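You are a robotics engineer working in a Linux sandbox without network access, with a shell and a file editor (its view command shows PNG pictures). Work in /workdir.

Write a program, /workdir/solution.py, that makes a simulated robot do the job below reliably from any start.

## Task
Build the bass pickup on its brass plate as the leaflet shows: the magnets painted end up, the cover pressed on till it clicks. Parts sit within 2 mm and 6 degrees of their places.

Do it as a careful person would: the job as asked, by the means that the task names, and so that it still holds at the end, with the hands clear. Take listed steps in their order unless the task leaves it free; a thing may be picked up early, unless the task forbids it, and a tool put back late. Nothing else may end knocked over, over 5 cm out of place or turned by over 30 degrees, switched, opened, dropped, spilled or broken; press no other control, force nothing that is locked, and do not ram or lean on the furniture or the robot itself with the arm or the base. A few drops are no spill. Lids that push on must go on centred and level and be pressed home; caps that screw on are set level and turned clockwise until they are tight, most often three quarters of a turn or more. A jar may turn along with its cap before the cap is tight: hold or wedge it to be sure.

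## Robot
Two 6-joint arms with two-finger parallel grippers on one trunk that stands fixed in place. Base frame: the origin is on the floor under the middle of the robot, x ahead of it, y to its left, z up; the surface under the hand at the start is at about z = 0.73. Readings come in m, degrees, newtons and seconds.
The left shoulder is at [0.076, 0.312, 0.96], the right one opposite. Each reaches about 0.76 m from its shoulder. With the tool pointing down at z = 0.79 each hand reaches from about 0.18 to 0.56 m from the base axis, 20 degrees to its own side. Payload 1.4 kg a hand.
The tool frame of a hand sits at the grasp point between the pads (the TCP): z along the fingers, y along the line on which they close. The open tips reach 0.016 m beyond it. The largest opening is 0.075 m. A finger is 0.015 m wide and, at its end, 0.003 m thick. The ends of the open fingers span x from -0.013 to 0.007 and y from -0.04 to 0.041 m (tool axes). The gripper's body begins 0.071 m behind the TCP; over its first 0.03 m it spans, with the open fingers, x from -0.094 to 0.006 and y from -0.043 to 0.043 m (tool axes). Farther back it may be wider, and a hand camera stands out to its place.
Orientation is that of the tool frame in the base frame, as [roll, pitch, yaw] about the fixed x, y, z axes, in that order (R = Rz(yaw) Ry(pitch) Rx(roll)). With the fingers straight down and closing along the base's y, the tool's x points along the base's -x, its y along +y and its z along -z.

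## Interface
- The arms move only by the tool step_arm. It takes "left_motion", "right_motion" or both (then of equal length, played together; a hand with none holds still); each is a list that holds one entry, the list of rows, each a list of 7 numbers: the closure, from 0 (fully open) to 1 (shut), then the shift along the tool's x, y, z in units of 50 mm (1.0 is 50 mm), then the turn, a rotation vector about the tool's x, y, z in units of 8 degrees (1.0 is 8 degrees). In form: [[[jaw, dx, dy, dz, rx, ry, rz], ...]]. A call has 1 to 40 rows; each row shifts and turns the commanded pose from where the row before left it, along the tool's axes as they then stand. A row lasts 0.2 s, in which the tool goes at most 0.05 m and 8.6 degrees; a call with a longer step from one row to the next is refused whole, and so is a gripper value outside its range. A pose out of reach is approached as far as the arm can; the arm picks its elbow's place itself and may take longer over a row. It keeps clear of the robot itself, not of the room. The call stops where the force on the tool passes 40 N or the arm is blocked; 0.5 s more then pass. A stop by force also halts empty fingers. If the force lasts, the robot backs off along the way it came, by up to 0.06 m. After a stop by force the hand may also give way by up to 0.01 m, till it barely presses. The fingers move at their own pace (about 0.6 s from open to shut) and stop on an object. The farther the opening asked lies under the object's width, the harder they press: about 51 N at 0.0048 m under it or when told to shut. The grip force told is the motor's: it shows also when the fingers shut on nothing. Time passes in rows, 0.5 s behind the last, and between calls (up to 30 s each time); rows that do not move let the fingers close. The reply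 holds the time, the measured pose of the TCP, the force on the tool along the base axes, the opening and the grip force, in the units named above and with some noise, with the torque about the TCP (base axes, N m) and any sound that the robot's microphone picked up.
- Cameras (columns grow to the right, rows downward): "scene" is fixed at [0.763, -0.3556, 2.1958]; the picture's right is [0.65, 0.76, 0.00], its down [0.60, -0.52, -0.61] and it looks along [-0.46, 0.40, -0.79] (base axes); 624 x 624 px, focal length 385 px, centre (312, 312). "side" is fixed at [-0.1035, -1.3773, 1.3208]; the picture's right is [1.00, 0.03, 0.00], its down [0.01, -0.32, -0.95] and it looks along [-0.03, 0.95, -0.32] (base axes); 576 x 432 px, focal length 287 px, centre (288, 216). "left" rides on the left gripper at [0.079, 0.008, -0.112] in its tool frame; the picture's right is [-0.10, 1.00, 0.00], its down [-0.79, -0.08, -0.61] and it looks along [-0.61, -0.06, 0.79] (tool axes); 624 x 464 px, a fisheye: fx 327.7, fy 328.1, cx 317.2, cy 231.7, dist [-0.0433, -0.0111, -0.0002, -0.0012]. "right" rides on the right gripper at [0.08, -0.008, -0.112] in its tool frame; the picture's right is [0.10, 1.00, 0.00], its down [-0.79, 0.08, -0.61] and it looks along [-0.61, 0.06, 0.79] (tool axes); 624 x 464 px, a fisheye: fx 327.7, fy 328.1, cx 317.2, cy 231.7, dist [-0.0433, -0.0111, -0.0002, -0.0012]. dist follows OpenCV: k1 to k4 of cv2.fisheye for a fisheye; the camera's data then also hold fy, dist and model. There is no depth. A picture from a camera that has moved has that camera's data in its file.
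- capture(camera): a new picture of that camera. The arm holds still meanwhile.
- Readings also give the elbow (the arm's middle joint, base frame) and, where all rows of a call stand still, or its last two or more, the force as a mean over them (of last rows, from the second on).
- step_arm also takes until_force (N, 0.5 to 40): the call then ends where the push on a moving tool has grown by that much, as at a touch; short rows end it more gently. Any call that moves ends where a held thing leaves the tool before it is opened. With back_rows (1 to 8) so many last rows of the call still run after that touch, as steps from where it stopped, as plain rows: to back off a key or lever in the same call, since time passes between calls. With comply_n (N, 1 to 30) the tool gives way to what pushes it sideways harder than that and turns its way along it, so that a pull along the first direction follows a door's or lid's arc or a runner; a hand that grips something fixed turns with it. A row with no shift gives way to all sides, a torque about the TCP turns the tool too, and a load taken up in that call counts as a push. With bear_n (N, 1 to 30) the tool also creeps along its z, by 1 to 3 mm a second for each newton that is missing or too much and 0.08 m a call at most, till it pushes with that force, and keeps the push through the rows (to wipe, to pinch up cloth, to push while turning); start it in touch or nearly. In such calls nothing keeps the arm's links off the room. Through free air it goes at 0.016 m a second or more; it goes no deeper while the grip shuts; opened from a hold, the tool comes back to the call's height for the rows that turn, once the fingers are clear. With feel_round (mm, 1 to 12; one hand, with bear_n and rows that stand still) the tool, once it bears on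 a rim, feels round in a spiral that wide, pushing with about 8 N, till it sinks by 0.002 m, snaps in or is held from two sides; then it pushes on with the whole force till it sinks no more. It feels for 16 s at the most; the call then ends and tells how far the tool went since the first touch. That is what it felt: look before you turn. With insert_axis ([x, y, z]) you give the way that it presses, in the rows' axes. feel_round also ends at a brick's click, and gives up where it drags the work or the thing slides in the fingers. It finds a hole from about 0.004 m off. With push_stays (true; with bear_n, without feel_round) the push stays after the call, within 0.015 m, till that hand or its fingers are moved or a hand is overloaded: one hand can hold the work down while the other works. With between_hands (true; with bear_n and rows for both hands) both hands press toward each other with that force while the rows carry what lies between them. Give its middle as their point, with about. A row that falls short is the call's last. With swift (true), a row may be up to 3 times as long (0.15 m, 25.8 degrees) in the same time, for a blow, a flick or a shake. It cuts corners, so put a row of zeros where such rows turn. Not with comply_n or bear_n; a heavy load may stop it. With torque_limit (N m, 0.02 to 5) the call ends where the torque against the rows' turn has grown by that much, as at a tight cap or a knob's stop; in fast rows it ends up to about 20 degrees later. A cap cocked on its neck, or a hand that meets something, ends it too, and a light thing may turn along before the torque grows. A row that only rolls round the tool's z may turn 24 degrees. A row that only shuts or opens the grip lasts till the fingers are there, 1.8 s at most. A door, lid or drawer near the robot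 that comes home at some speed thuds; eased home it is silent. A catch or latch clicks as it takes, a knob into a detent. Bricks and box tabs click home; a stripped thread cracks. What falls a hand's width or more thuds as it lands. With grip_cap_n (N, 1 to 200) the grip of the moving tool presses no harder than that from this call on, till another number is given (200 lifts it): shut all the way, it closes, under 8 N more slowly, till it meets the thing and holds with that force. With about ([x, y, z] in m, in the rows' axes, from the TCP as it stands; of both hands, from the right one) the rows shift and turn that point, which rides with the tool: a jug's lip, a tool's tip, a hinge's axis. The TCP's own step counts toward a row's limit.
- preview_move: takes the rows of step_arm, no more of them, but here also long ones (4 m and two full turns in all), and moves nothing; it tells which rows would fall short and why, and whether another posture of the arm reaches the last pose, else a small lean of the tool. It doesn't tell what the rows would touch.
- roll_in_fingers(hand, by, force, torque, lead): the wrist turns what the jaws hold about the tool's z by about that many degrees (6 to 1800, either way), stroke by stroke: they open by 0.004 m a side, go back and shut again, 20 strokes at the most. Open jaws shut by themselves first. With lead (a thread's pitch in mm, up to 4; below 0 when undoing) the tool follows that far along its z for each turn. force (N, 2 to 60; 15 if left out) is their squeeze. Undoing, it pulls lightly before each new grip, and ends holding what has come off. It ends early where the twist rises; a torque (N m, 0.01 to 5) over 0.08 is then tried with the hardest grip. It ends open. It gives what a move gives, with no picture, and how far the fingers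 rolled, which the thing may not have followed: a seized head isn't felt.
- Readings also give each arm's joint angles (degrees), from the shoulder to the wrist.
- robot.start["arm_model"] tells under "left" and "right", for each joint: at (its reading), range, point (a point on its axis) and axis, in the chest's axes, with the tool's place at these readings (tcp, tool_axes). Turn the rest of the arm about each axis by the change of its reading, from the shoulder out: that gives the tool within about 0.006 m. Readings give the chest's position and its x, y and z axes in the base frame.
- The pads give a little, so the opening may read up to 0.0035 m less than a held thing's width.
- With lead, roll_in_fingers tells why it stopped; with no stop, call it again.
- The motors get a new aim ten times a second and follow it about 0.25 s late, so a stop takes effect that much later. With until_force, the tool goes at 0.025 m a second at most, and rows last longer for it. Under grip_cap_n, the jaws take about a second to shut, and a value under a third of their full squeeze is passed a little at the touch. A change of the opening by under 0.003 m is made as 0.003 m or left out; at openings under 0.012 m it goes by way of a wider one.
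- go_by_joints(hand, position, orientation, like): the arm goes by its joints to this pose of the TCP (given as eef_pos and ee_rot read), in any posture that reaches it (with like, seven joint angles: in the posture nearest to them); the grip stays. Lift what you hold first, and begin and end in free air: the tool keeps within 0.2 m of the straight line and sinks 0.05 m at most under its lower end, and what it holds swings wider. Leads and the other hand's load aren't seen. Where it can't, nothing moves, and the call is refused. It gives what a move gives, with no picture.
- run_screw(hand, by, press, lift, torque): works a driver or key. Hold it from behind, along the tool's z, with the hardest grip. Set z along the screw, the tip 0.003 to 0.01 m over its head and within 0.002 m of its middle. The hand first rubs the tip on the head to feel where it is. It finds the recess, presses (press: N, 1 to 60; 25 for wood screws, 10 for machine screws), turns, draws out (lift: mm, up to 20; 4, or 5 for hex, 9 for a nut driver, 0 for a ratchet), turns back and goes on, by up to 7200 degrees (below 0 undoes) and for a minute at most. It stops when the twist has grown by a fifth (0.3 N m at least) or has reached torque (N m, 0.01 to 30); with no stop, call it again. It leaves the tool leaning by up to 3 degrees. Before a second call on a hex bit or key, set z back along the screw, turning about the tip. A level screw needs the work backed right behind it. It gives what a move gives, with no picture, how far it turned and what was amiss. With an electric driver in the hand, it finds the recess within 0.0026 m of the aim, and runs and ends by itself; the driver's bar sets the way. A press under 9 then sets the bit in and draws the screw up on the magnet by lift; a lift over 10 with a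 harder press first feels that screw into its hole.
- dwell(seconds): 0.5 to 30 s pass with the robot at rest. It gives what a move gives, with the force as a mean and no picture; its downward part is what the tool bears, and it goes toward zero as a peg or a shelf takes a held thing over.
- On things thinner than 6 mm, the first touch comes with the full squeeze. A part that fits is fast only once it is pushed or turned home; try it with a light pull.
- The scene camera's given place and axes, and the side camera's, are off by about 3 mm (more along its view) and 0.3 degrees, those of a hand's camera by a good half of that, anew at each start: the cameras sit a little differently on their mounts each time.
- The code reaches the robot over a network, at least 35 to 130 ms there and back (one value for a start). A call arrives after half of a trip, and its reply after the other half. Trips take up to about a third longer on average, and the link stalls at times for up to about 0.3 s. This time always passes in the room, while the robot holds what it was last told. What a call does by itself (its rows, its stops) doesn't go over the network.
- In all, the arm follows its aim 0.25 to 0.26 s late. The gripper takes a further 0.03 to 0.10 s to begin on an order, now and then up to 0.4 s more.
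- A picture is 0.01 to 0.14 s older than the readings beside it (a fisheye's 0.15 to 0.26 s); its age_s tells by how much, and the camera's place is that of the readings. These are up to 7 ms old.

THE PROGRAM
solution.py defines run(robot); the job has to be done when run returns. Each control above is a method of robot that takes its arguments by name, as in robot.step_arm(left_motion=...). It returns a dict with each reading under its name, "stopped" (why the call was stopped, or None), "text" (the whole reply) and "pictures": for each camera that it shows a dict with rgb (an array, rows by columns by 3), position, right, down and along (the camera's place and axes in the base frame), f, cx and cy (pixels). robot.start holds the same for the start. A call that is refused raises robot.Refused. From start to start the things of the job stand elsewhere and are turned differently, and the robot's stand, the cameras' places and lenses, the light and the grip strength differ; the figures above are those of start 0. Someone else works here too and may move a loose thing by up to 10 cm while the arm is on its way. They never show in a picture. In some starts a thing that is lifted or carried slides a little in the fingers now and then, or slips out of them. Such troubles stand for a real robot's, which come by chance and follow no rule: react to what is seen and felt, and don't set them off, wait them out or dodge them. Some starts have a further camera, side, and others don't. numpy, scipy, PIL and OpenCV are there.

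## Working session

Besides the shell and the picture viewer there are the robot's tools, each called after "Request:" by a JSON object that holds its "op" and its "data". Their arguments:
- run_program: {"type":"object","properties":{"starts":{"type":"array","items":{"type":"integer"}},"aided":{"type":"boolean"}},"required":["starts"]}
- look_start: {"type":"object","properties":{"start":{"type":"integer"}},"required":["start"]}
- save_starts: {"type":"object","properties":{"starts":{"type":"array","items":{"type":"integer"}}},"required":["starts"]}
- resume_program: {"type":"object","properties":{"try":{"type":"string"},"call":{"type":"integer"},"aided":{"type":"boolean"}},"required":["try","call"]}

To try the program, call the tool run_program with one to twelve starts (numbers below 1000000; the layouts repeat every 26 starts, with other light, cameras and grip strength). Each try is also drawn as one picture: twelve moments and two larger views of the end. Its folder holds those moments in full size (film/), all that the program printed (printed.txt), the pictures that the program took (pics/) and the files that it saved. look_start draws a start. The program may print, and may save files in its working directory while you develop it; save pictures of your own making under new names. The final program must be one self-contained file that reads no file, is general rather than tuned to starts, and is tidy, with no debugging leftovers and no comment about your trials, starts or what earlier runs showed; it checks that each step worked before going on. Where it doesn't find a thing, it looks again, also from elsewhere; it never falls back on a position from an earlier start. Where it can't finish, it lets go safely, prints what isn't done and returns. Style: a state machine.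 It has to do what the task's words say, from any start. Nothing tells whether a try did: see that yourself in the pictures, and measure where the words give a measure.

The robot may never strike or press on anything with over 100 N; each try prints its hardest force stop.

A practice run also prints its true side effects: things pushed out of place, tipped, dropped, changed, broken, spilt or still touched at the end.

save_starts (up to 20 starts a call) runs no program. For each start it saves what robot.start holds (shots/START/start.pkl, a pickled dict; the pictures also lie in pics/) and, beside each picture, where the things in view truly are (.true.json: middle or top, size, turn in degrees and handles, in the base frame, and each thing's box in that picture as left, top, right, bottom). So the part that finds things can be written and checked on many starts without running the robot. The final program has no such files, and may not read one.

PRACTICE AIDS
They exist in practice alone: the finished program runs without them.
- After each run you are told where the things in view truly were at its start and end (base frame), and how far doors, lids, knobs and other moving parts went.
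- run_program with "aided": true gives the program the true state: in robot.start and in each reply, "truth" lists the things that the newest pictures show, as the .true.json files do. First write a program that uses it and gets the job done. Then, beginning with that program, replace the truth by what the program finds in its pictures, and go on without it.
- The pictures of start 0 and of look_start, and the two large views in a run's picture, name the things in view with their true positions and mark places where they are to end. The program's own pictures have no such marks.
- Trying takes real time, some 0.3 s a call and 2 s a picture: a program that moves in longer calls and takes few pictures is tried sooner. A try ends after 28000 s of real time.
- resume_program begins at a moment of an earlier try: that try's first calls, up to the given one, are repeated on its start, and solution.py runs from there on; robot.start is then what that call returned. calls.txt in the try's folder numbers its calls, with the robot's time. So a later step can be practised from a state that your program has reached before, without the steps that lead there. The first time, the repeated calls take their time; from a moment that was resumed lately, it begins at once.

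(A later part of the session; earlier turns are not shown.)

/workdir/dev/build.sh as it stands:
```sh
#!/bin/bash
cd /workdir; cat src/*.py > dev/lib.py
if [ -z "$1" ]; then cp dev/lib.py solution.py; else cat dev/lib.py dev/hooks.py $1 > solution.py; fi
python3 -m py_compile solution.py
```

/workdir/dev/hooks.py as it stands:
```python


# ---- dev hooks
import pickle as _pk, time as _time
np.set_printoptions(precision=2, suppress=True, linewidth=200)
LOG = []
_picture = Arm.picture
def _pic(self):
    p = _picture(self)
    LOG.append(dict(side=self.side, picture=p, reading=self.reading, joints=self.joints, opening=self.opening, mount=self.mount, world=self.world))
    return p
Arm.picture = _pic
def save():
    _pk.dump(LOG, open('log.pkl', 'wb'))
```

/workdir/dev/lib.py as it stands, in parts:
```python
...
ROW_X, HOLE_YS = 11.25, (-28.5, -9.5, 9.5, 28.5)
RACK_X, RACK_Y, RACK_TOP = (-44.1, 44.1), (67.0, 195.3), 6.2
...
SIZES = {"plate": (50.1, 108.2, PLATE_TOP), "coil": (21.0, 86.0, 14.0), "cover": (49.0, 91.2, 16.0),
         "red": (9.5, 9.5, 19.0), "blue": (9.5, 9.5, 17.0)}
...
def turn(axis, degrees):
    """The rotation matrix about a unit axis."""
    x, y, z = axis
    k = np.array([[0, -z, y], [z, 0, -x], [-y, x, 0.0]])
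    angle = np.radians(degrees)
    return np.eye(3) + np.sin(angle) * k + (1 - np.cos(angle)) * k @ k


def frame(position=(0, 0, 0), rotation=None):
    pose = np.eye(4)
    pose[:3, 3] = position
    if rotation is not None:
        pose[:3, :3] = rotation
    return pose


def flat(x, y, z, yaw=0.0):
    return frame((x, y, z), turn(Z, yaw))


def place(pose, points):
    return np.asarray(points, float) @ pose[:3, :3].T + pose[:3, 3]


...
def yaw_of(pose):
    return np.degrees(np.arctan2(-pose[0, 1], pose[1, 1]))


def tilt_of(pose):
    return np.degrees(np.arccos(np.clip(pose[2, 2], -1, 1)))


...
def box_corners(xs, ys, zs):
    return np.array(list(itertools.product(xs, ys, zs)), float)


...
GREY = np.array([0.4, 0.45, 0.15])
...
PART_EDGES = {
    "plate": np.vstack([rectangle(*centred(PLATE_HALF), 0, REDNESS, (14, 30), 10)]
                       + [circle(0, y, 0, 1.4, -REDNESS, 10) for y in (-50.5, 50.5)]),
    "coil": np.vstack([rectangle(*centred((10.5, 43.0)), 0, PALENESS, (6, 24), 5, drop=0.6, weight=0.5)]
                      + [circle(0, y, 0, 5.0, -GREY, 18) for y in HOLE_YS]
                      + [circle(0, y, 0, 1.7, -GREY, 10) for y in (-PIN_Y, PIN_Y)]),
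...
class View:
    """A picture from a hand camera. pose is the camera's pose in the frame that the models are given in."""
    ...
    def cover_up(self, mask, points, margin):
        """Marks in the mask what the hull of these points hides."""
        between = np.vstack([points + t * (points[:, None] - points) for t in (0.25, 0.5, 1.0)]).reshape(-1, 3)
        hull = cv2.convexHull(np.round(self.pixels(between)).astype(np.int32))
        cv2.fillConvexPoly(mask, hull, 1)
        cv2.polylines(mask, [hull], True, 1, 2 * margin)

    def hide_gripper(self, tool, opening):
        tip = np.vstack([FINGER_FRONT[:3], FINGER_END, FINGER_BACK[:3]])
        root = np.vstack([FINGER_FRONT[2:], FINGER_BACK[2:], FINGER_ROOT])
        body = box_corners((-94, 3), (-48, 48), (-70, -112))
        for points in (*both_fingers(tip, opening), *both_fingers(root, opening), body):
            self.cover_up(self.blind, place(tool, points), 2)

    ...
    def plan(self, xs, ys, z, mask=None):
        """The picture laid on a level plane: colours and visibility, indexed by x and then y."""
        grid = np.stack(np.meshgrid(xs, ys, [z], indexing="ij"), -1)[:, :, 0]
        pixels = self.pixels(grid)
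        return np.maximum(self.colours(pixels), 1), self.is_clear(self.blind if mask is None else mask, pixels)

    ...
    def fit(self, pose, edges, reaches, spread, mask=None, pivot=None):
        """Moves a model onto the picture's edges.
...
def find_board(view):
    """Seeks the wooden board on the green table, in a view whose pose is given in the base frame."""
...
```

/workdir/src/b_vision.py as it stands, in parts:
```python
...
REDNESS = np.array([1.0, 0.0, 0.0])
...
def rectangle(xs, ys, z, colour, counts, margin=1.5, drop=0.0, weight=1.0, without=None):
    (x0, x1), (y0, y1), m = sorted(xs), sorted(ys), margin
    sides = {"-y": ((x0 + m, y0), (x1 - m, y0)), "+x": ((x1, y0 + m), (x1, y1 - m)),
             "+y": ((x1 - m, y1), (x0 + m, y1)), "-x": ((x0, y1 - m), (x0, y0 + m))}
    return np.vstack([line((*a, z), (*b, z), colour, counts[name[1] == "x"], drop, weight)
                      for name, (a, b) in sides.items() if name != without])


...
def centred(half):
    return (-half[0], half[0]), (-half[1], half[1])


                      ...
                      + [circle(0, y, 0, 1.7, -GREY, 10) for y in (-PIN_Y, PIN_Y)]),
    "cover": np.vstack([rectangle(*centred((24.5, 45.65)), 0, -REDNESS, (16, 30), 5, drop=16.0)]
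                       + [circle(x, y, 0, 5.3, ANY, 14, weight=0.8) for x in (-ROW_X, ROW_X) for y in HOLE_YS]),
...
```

```bash
cd /workdir && python3 - <<'E'
import json,glob
f=sorted(glob.glob('shots/7/pics/*.true.json'))
print(f); d=json.load(open(f[2])); print(json.dumps(d)[:900])
E
cat > dev/t9.py <<'E'
import sys,pickle,json,time; sys.path.insert(0,'/workdir/dev')
from lib import *
ims=[]
for s in (0,1,3,6,7,10):
    L=pickle.load(open(f'/workdir/runs/007_start{s}/log.pkl','rb'))
    for k in (2,4):
        l=L[k]
        v=View(l['picture'],l['reading']@l['mount']); v.hide_gripper(l['reading'],l['opening'])
        f=find_board(v); v.pose=inv(f.pose)@v.pose
        c,seen=v.plan(np.arange(260,-220,-1.5),np.arange(340,-340,-1.5),8)
        ims.append((c*(0.4+0.6*seen[...,None])).clip(0,255).astype(np.uint8)[...,::-1])
cv2.imwrite('/tmp/p.png',np.vstack([np.hstack(ims[i:i+4]) for i in range(0,12,4)]))
E
python3 dev/t9.py
```

```text
['shots/7/pics/000_left.true.json', 'shots/7/pics/000_right.true.json', 'shots/7/pics/000_scene.true.json', 'shots/7/pics/000_side.true.json']
{"time_s": 0.0, "things": [{"name": "wound coil", "centre": [0.656, -0.1, 0.742], "size": [0.086, 0.021, 0.014], "yaw": -109.0, "tilt": 35, "foot_top_z": [0.73, 0.754], "box": [475, 439, 500, 461]}, {"name": "wound coil", "centre": [0.56, -0.035, 0.746], "size": [0.086, 0.021, 0.014], "yaw": -95.0, "tilt": 0, "foot_top_z": [0.739, 0.753], "box": [448, 415, 465, 436]}, {"name": "blue pole magnet", "centre": [0.574, 0.247, 0.748], "size": [0.01, 0.01, 0.018], "yaw": -90.0, "tilt": 0, "foot_top_z": [0.739, 0.757]}, {"name": "red pole magnet", "centre": [0.574, 0.279, 0.749], "size": [0.01, 0.01, 0.02], "yaw": -90.0, "tilt": 0, "foot_top_z": [0.739, 0.759]}, {"name": "red pole magnet", "centre": [0.526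, 0.215, 0.749], "size": [0.01, 0.01, 0.02], "yaw": -90.0, "tilt": 0, "foot_top_z": [0.739, 0.759]}, {"name": "blue pole magnet", "centre": [0.526, 0.279, 0.748], "size": [0.01, 0.01, 0.018], "
```

View /tmp/p.png

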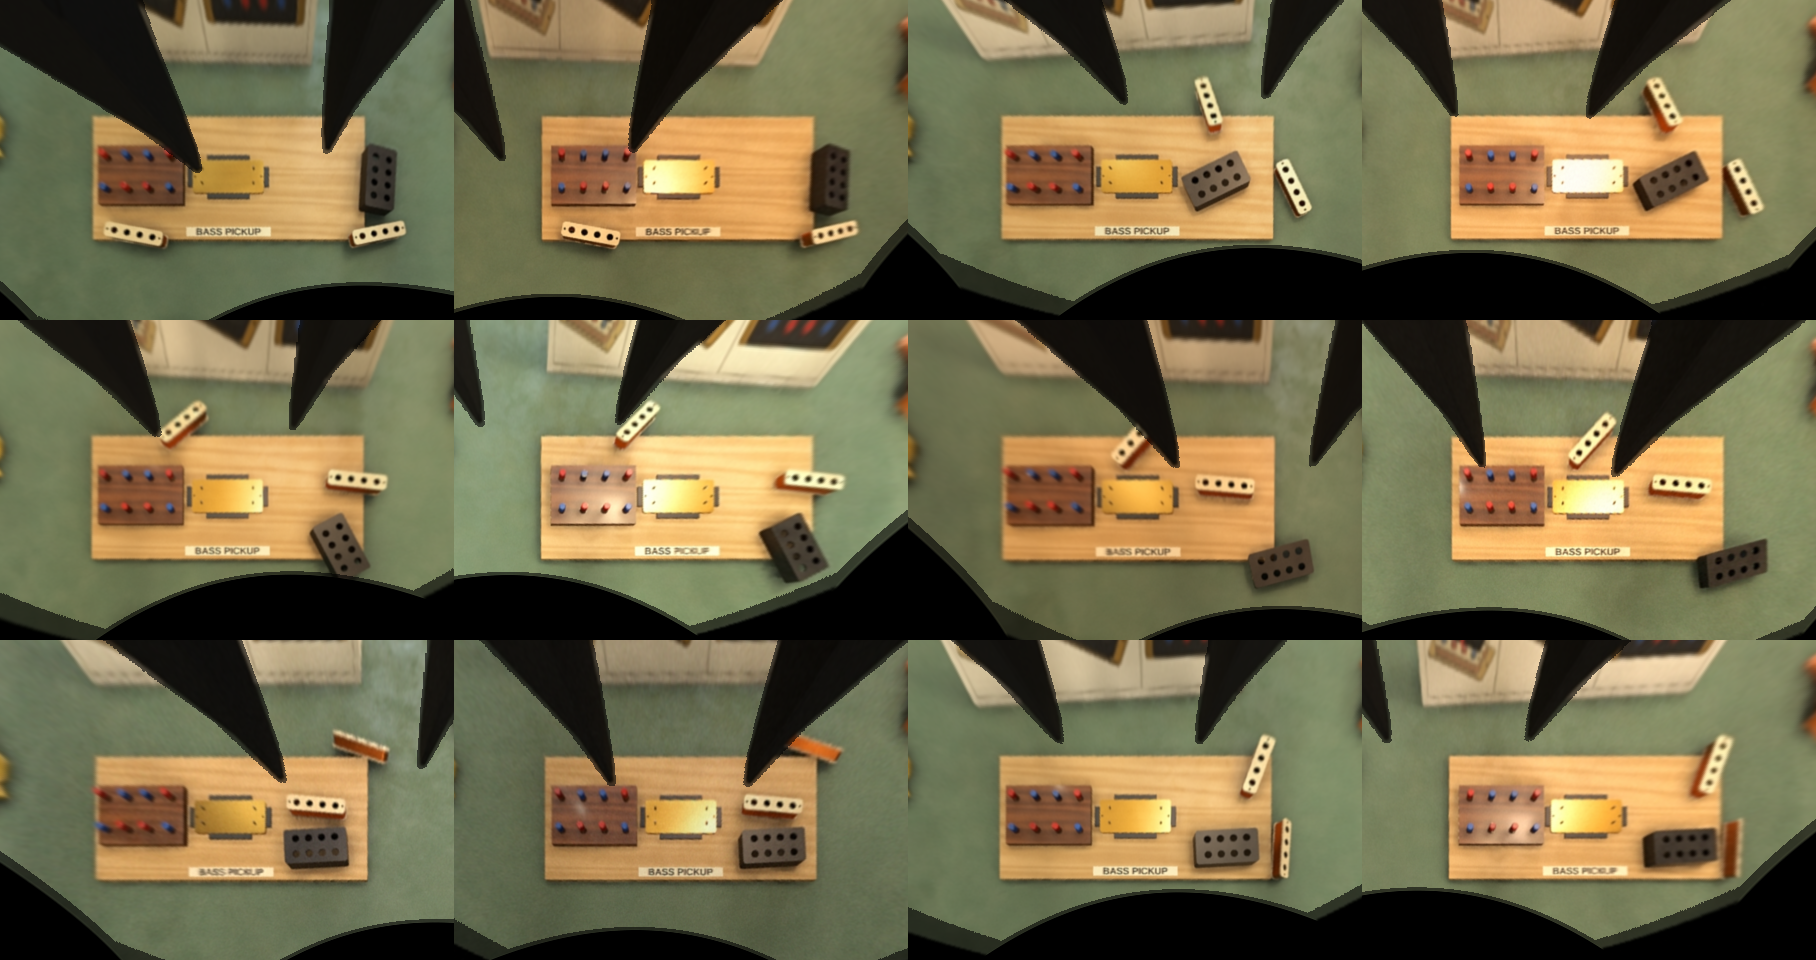

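```bash
cd /workdir && cat >> src/b_vision2.py <<'E'
def likely_places(view, kind, mask):
    """Where the picture, seen from above, has a coil's dark holes or a cover's dark body."""
    step = 2.0
    xs, ys = np.arange(-260, 240, step), np.arange(-380, 380, step)
    colours, seen = view.plan(xs, ys, 10.0, mask)
    seen = seen.astype(np.float32)
    light = np.log(colours @ GREY).astype(np.float32) * seen
    offsets = np.stack(np.meshgrid(*[np.arange(-64, 65, step)] * 2, indexing="ij"), -1)
    best, best_yaw = np.zeros(seen.shape), np.zeros(seen.shape)
    for yaw in range(-90, 90, 6):
        local = offsets @ turn(Z, yaw)[:2, :2]
        outside = (np.abs(local) - np.array(SIZES[kind][:2]) / 2).max(-1)
        if kind == "coil":
            from_hole = np.min([norm(local - (0, y), axis=-1) for y in HOLE_YS], 0)
            bright, dark = (outside < -1) & (from_hole > 6), from_hole < 4
        else:
            bright, dark = (outside > 4) & (outside < 14), outside < 0
        contrast = 0
        for sign, area in ((1, bright), (-1, dark)):
            kernel = (area / area.sum()).astype(np.float32)
            share = cv2.filter2D(seen, -1, kernel, borderType=cv2.BORDER_CONSTANT)
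            mean = cv2.filter2D(light, -1, kernel, borderType=cv2.BORDER_CONSTANT) / np.maximum(share, 0.1)
            contrast = contrast + np.where(share > 0.6, sign * mean, -9)
        best_yaw[contrast > best] = yaw
        best = np.maximum(best, contrast)
    peaks = np.argwhere((best > 0.3) & (best == cv2.dilate(best, np.ones((15, 15)))))
    return [flat(xs[i], ys[j], 10.0, best_yaw[i, j]) for i, j in sorted(peaks, key=lambda p: -best[tuple(p)])[:6]]


def fit_roughly_known(view, kind, guess, mask):
    """Fits a coil or cover that may lie on the board or the table, or lean on the board's edge."""
    eye, fits = view.pose[:3, 3], []
    for height, lean in itertools.product((7.0, 14.0), (0, 25, -25)):
        middle = eye + (guess[:3, 3] - eye) * (eye[2] - height) / (eye[2] - guess[2, 3])
        pose = frame(middle, turn(Z, yaw_of(guess)) @ turn(Y, lean))
        wide = float(np.clip(1500 / norm(middle - eye), 4, 10))
        fits.append(view.fit(pose, PART_EDGES[kind], (wide, wide, 4, 3, 2, 2), (5, 5, 4, 4, 8, 5), mask))
    return max(fits, key=lambda fit: fit.met - 0.1 * tilt_of(fit.pose))


E
dev/build.sh && cat > dev/t10.py <<'E'
import sys,pickle,json,time; sys.path.insert(0,'/workdir/dev')
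from lib import *
np.set_printoptions(precision=1,suppress=True,linewidth=200)
def truth(s):
    T={}
    for c in ('scene','left','right'):
        for t in json.load(open(f'/workdir/shots/{s}/pics/000_{c}.true.json'))['things']: T[(t['name'],tuple(t['centre']))]=t
    T=list(T.values()); p=[t for t in T if 'brass' in t['name']]
    return T
C={0:(550,-50),1:(500,0),2:(500,-50),3:(500,-100),5:(500,100),6:(550,50),7:(550,100),9:(500,-100),10:(500,-100),11:(550,0)}
if __name__=='__main__':
  for s in C:
    L=pickle.load(open(f'/workdir/runs/007_start{s}/log.pkl','rb')); T=truth(s)
    for k in (2,4):
        l=L[k]; t0=time.time()
        v=View(l['picture'],l['reading']@l['mount']); v.hide_gripper(l['reading'],l['opening'])
        f=find_board(v); v.pose=inv(f.pose)@v.pose
        mask=v.blind.copy(); v.cover_up(mask,box_corners(RACK_X,RACK_Y,(0,20)),1)
        for kind in ('coil','cover'):
            out=[]
            for g in likely_places(v,kind,mask):
                f=fit_roughly_known(v,kind,g,mask)
                c=place(f.pose,(0,0,-SIZES[kind][2]/2))+(*C[s],739)
                d=min([(norm(c-np.array(t['centre'])*1000),t['tilt']) for t in T if kind in t['name']])
                out.append(f'[{f.met}/{f.shown} {f.share:.2f} d{d[0]:.0f} t{tilt_of(f.pose):.0f}/{d[1]}]')
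            print(s,k,kind,*out)
  print(time.time()-t0)
E
python3 dev/t10.py
```

```text
0 2 coil [72/152 0.47 d84 t5/9] [152/152 1.00 d10 t2/0] [66/152 0.43 d60 t3/9] [152/152 1.00 d8 t7/9] [108/152 0.71 d17 t2/0] [116/152 0.76 d18 t9/9]
0 2 cover [85/204 0.42 d18 t29/12] [46/204 0.23 d286 t9/12] [40/204 0.20 d315 t8/12] [45/204 0.22 d355 t4/12]
0 4 coil [152/152 1.00 d0 t0/0] [112/152 0.74 d19 t2/0] [105/152 0.69 d19 t2/0] [74/152 0.49 d38 t2/0] [23/94 0.24 d29 t20/0] [31/94 0.33 d37 t16/0]
0 4 cover [188/204 0.92 d2 t12/12] [89/204 0.44 d201 t7/12] [61/204 0.30 d390 t30/12] [55/204 0.27 d372 t29/12]
1 2 coil [89/152 0.59 d106 t4/10] [152/152 1.00 d1 t1/0] [74/152 0.49 d115 t6/10] [75/152 0.49 d100 t1/10] [104/152 0.68 d23 t4/0] [106/152 0.70 d17 t3/0]
1 2 cover [116/204 0.57 d1 t11/0] [50/163 0.31 d153 t25/0] [49/198 0.25 d113 t28/0]
1 4 coil [88/152 0.58 d102 t6/10] [148/152 0.97 d0 t1/0] [83/152 0.55 d111 t1/0] [76/152 0.50 d97 t1/10] [107/152 0.70 d19 t2/0] [76/152 0.50 d95 t0/0]
1 4 cover [114/204 0.56 d9 t3/0] [51/150 0.34 d132 t27/0] [71/198 0.36 d108 t21/0] [96/204 0.47 d275 t7/0] [86/204 0.42 d104 t38/0] [49/164 0.30 d190 t27/0]
2 2 coil [152/152 1.00 d1 t1/0] [152/152 1.00 d5 t2/0] [101/152 0.66 d19 t2/0] [101/152 0.66 d23 t2/0] [71/152 0.47 d88 t9/0] [106/152 0.70 d19 t2/0]
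2 2 cover [177/204 0.87 d1 t9/9] [45/162 0.28 d252 t24/9] [75/195 0.38 d254 t28/9] [66/204 0.32 d285 t26/9]
2 4 coil [151/152 0.99 d11 t2/0] [106/151 0.70 d17 t2/0] [150/152 0.99 d11 t3/0] [103/152 0.68 d20 t1/0] [74/152 0.49 d88 t6/0] [109/152 0.72 d13 t2/0]
2 4 cover [126/204 0.62 d15 t9/9] [104/204 0.51 d298 t6/9] [59/187 0.32 d256 t29/9] [54/142 0.38 d260 t26/9]
3 2 coil [72/152 0.47 d94 t4/0] [64/152 0.42 d81 t5/0] [72/145 0.50 d110 t0/0] [58/107 0.54 d124 t0/0] [140/152 0.92 d2 t2/0] [64/152 0.42 d97 t1/0]
3 2 cover [91/193 0.47 d8 t13/0] [71/204 0.35 d305 t16/0] [46/144 0.32 d174 t27/0] [45/167 0.27 d217 t26/0]
3 4 coil [86/152 0.57 d93 t6/0] [71/152 0.47 d76 t7/0] [68/139 0.49 d109 t7/0] [47/105 0.45 d127 t8/0] [147/152 0.97 d1 t2/0] [107/152 0.70 d18 t1/0]
3 4 cover [185/204 0.91 d31 t37/0] [58/204 0.28 d304 t2/0] [49/204 0.24 d315 t4/0] [96/204 0.47 d300 t6/0] [50/166 0.30 d295 t23/0]
5 2 coil [152/152 1.00 d7 t3/0] [106/152 0.70 d19 t4/0] [78/152 0.51 d95 t2/0] [104/152 0.68 d19 t3/0] [42/93 0.45 d130 t11/0] [79/152 0.52 d87 t6/0]
5 2 cover [186/201 0.93 d1 t0/0] [60/204 0.29 d309 t3/0] [54/204 0.26 d278 t34/0] [70/152 0.46 d295 t29/0]
5 4 coil [87/152 0.57 d87 t3/0] [84/152 0.55 d69 t4/0] [72/152 0.47 d94 t2/0] [73/152 0.48 d106 t4/0] [152/152 1.00 d2 t1/0] [66/152 0.43 d111 t2/0]
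5 4 cover [92/204 0.45 d2 t26/0] [66/181 0.36 d34 t4/0] [51/155 0.33 d55 t24/0] [81/204 0.40 d308 t25/0] [33/142 0.23 d310 t6/0]
6 2 coil [72/152 0.47 d155 t4/0] [66/152 0.43 d146 t22/0] [58/152 0.38 d161 t5/0] [143/152 0.94 d1 t2/0] [111/152 0.73 d19 t4/0] [107/152 0.70 d19 t2/0]
6 2 cover [72/204 0.35 d9 t24/11] [45/204 0.22 d343 t10/11] [54/148 0.36 d267 t23/11]
6 4 coil [74/152 0.49 d152 t4/0] [69/152 0.45 d147 t9/0] [151/152 0.99 d10 t2/0] [65/152 0.43 d161 t9/0] [146/152 0.96 d2 t0/0] [80/152 0.53 d133 t3/0]
6 4 cover [103/204 0.50 d20 t8/11] [85/204 0.42 d293 t7/11]
7 2 coil [91/152 0.60 d51 t6/0] [71/152 0.47 d54 t6/0] [78/152 0.51 d56 t6/0] [152/152 1.00 d2 t1/0] [57/152 0.38 d63 t1/0] [111/152 0.73 d19 t3/0]
7 2 cover [110/204 0.54 d4 t20/0]
7 4 coil [85/152 0.56 d50 t5/0] [75/152 0.49 d50 t3/0] [152/152 1.00 d3 t1/0] [78/152 0.51 d53 t1/0] [115/152 0.76 d18 t3/0] [114/152 0.75 d20 t1/0]
7 4 cover [101/204 0.50 d4 t32/0] [82/204 0.40 d28 t17/0] [90/204 0.44 d310 t13/0]
9 2 coil [76/152 0.50 d50 t1/0] [152/152 1.00 d1 t1/0] [152/152 1.00 d3 t1/0] [107/152 0.70 d21 t3/0] [66/152 0.43 d53 t1/0] [77/152 0.51 d73 t1/0]
9 2 cover [38/204 0.19 d273 t4/0] [84/204 0.41 d9 t2/0] [65/204 0.32 d31 t33/0] [62/204 0.30 d308 t1/0] [48/169 0.28 d152 t26/0]
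9 4 coil [96/152 0.63 d49 t5/0] [76/152 0.50 d71 t2/0] [65/152 0.43 d75 t2/0] [151/152 0.99 d13 t1/0] [81/152 0.53 d55 t6/0] [86/152 0.57 d54 t6/0]
9 4 cover [132/204 0.65 d6 t0/0] [95/204 0.47 d276 t35/0] [99/204 0.49 d307 t36/0] [48/158 0.30 d256 t25/0]
10 2 coil [79/152 0.52 d89 t5/29] [152/152 1.00 d2 t2/0] [67/152 0.44 d107 t7/29] [110/152 0.72 d14 t7/0] [74/152 0.49 d88 t1/29] [66/152 0.43 d70 t6/29]
10 2 cover [89/204 0.44 d5 t35/0] [72/204 0.35 d40 t9/0] [84/204 0.41 d309 t29/0] [45/165 0.27 d233 t21/0]
10 4 coil [76/152 0.50 d78 t5/29] [75/152 0.49 d84 t5/29] [74/152 0.49 d98 t7/29] [66/152 0.43 d59 t7/29] [69/152 0.45 d67 t0/29] [64/152 0.42 d95 t7/29]
10 4 cover [125/204 0.61 d7 t2/0] [90/204 0.44 d307 t1/0] [46/150 0.31 d263 t26/0]
11 2 coil [152/152 1.00 d6 t15/19] [128/128 1.00 d4 t2/0] [111/152 0.73 d17 t19/19] [112/152 0.74 d19 t20/19] [79/152 0.52 d42 t10/19] [108/152 0.71 d20 t2/0]
11 2 cover [59/204 0.29 d30 t5/0] [61/204 0.30 d9 t3/0] [59/204 0.29 d34 t4/0] [91/204 0.45 d534 t30/0]
11 4 coil [152/152 1.00 d1 t8/19] [101/152 0.66 d20 t5/19] [104/152 0.68 d19 t7/19] [70/152 0.46 d39 t5/19] [76/152 0.50 d38 t7/19] [70/152 0.46 d98 t7/0]
11 4 cover [111/204 0.54 d14 t6/0] [94/204 0.46 d285 t8/0]
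1.767012596130371
```

```bash
cd /workdir && python3 - <<'E'
import re
s=open('src/b_vision2.py').read()
s=s.replace('''    light = np.log(colours @ GREY).astype(np.float32) * seen
''','''    light = colours @ GREY
    light = ((light / np.median(light[seen > 0]) / 2 if kind == "coil" else np.log(light)) * seen).astype(np.float32)
''')
s=s.replace('np.ones((15, 15))','np.ones((21, 21))').replace('[:6]]','[:4]]')
i=s.index('def fit_roughly_known')
s=s[:i]+'''def fit_roughly_known(view, kind, guess, mask):
    """Fits a coil or cover that may lie on the board or the table, or lean on the board's edge."""
    eye, edges, fits = view.pose[:3, 3], PART_EDGES[kind], []
    wide = float(np.clip(2000 / norm(guess[:3, 3] - eye), 5, 14))
    leans = (0, 25, -25) if kind == "coil" else (0, 12, -12)
    for height, lean in itertools.product((3.0, -2.0), leans):
        height += SIZES[kind][2] * (1 if kind == "coil" else 0.5) - 3
        middle = eye + (guess[:3, 3] - eye) * (eye[2] - height) / (eye[2] - guess[2, 3])
        pose = frame(middle, turn(Z, yaw_of(guess)) @ turn(Y, lean))
        if kind == "cover":
            pose = pose @ frame((0, 0, SIZES[kind][2] / 2))
            pose = view.fit(pose, edges[edges[:, 9] > 0], (wide, wide, 4), (8, 8, 0.3, 0.5, 0.5, 8), mask).pose
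        pose = view.fit(pose, edges, (wide, 4), (5, 5, 0.3, 2, 2, 5), mask).pose
        fits.append(view.fit(pose, edges, (3, 2, 2), (3, 3, 0.3, 3, 3, 3), mask))
    return max(fits, key=lambda fit: fit.met - 0.1 * tilt_of(fit.pose))


'''
open('src/b_vision2.py','w').write(s)
s=open('src/b_vision.py').read()
s=s.replace('rectangle(*centred((24.5, 45.65)), 0, -REDNESS,','rectangle(*centred((24.5, 45.65)), 0, -GREY,')
open('src/b_vision.py','w').write(s)
E
dev/build.sh && python3 dev/t10.py
```

```text
0 2 coil [152/152 1.00 d7 t2/0] [152/152 1.00 d3 t8/9] [36/152 0.24 d30 t1/9] [29/93 0.31 d28 t2/0]
0 2 cover [117/204 0.57 d18 t10/12] [34/204 0.17 d292 t10/12] [38/204 0.19 d327 t1/12] [49/204 0.24 d358 t14/12]
0 4 coil [152/152 1.00 d1 t1/0] [30/93 0.32 d36 t2/0] [65/152 0.43 d175 t3/0] [92/152 0.61 d35 t4/9]
0 4 cover [188/204 0.92 d3 t12/12] [100/204 0.49 d226 t16/12] [56/204 0.27 d392 t14/12]
1 2 coil [152/152 1.00 d5 t3/0] [108/152 0.71 d13 t8/10] [87/152 0.57 d105 t1/10] [67/152 0.44 d133 t4/10]
1 2 cover [204/204 1.00 d0 t1/0] [37/147 0.25 d155 t0/0] [35/203 0.17 d114 t12/0]
1 4 coil [142/152 0.93 d7 t2/0]
1 4 cover [199/204 0.98 d0 t0/0] [50/142 0.35 d144 t14/0] [65/204 0.32 d111 t3/0] [78/204 0.38 d283 t9/0]
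2 2 coil [152/152 1.00 d6 t2/0] [150/152 0.99 d1 t2/0]
2 2 cover [177/204 0.87 d3 t9/9] [42/153 0.27 d253 t12/9] [68/204 0.33 d252 t1/9] [65/204 0.32 d288 t13/9]
2 4 coil [150/152 0.99 d7 t2/0] [150/152 0.99 d0 t2/0] [58/152 0.38 d38 t4/0] [48/152 0.32 d95 t3/0]
2 4 cover [185/204 0.91 d5 t9/9] [100/204 0.49 d303 t13/9] [66/188 0.35 d257 t12/9] [30/138 0.22 d256 t0/9]
3 2 coil [141/152 0.93 d0 t3/0]
3 2 cover [168/193 0.87 d0 t1/0] [82/204 0.40 d314 t6/0] [41/171 0.24 d174 t13/0] [34/151 0.23 d218 t0/0]
3 4 coil [146/152 0.96 d9 t1/0]
3 4 cover [185/204 0.91 d0 t0/0] [49/204 0.24 d320 t14/0] [50/204 0.25 d318 t15/0] [122/204 0.60 d307 t15/0]
5 2 coil [152/152 1.00 d6 t2/0] [98/107 0.92 d19 t1/0] [39/93 0.42 d47 t24/0]
5 2 cover [185/200 0.93 d1 t1/0] [82/204 0.40 d325 t11/0] [65/153 0.42 d294 t3/0]
5 4 coil [152/152 1.00 d0 t2/0] [96/107 0.90 d16 t1/0] [30/106 0.28 d43 t2/0] [61/152 0.40 d134 t4/0]
5 4 cover [191/204 0.94 d5 t0/0] [71/204 0.35 d306 t12/0] [46/134 0.34 d316 t9/0]
6 2 coil [142/152 0.93 d1 t3/0] [88/94 0.94 d7 t1/0]
6 2 cover [150/204 0.74 d0 t11/11] [45/204 0.22 d335 t11/11] [50/139 0.36 d270 t12/11]
6 4 coil [146/152 0.96 d7 t1/0] [151/152 0.99 d7 t1/0]
6 4 cover [197/204 0.97 d1 t11/11] [85/204 0.42 d311 t12/11]
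7 2 coil [152/152 1.00 d6 t3/0]
7 2 cover [203/204 1.00 d0 t1/0]
7 4 coil [152/152 1.00 d7 t2/0] [84/152 0.55 d47 t3/0] [52/152 0.34 d32 t24/0] [65/152 0.43 d135 t4/0]
7 4 cover [204/204 1.00 d1 t0/0] [100/204 0.49 d299 t10/0]
9 2 coil [151/152 0.99 d0 t2/0] [152/152 1.00 d8 t1/0] [76/152 0.50 d50 t1/0]
9 2 cover [38/204 0.19 d279 t0/0] [203/204 1.00 d0 t0/0] [71/204 0.35 d284 t9/0] [37/159 0.23 d155 t12/0]
9 4 coil [150/152 0.99 d8 t1/0] [142/152 0.93 d1 t0/0] [70/152 0.46 d141 t3/0]
9 4 cover [204/204 1.00 d8 t0/0] [73/199 0.37 d300 t14/0] [106/204 0.52 d308 t12/0] [42/144 0.29 d259 t13/0]
10 2 coil [152/152 1.00 d7 t1/0] [78/152 0.51 d89 t2/29] [62/152 0.41 d188 t4/0]
10 2 cover [204/204 1.00 d1 t0/0] [116/204 0.57 d40 t3/0] [61/204 0.30 d288 t12/0] [39/156 0.25 d232 t13/0]
10 4 coil [143/152 0.94 d10 t1/0] [68/152 0.45 d193 t4/0]
10 4 cover [187/204 0.92 d0 t1/0] [99/204 0.49 d304 t6/0] [44/131 0.34 d265 t0/0]
11 2 coil [127/127 1.00 d1 t2/0] [152/152 1.00 d4 t6/19] [78/152 0.51 d96 t5/0] [72/152 0.47 d163 t4/0]
11 2 cover [53/204 0.26 d33 t1/0] [197/204 0.97 d1 t0/0] [97/201 0.48 d557 t9/0]
11 4 coil [151/152 0.99 d3 t4/19] [139/152 0.91 d0 t1/0] [29/98 0.30 d46 t24/19]
11 4 cover [180/204 0.88 d8 t1/0] [97/204 0.48 d267 t10/0]
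1.5652382373809814
```

```bash
cd /workdir && python3 - <<'E'
import cv2,json,numpy as np,glob,os
ims=[]
for s in (0,1,7,9):
    f=f'shots/{s}/pics/000_side.png'
    if not os.path.exists(f): continue
    j=json.load(open(f.replace('.png','.json'))); print(s,j['position'],j['along'])
    ims.append(cv2.imread(f))
cv2.imwrite('/tmp/p.png',np.hstack([cv2.resize(i,(576,432)) for i in ims[:3]]))
E
```

```text
0 [-0.1035, -1.3773, 1.3208] [-0.0261, 0.9477, -0.3181]
1 [-1.4699, -1.3863, 1.6468] [0.3603, 0.8598, -0.3619]
7 [-2.3442, -1.7738, 1.7837] [0.5206, 0.8077, -0.2767]
9 [-1.9985, -1.2142, 2.1777] [0.45, 0.7202, -0.528]
```

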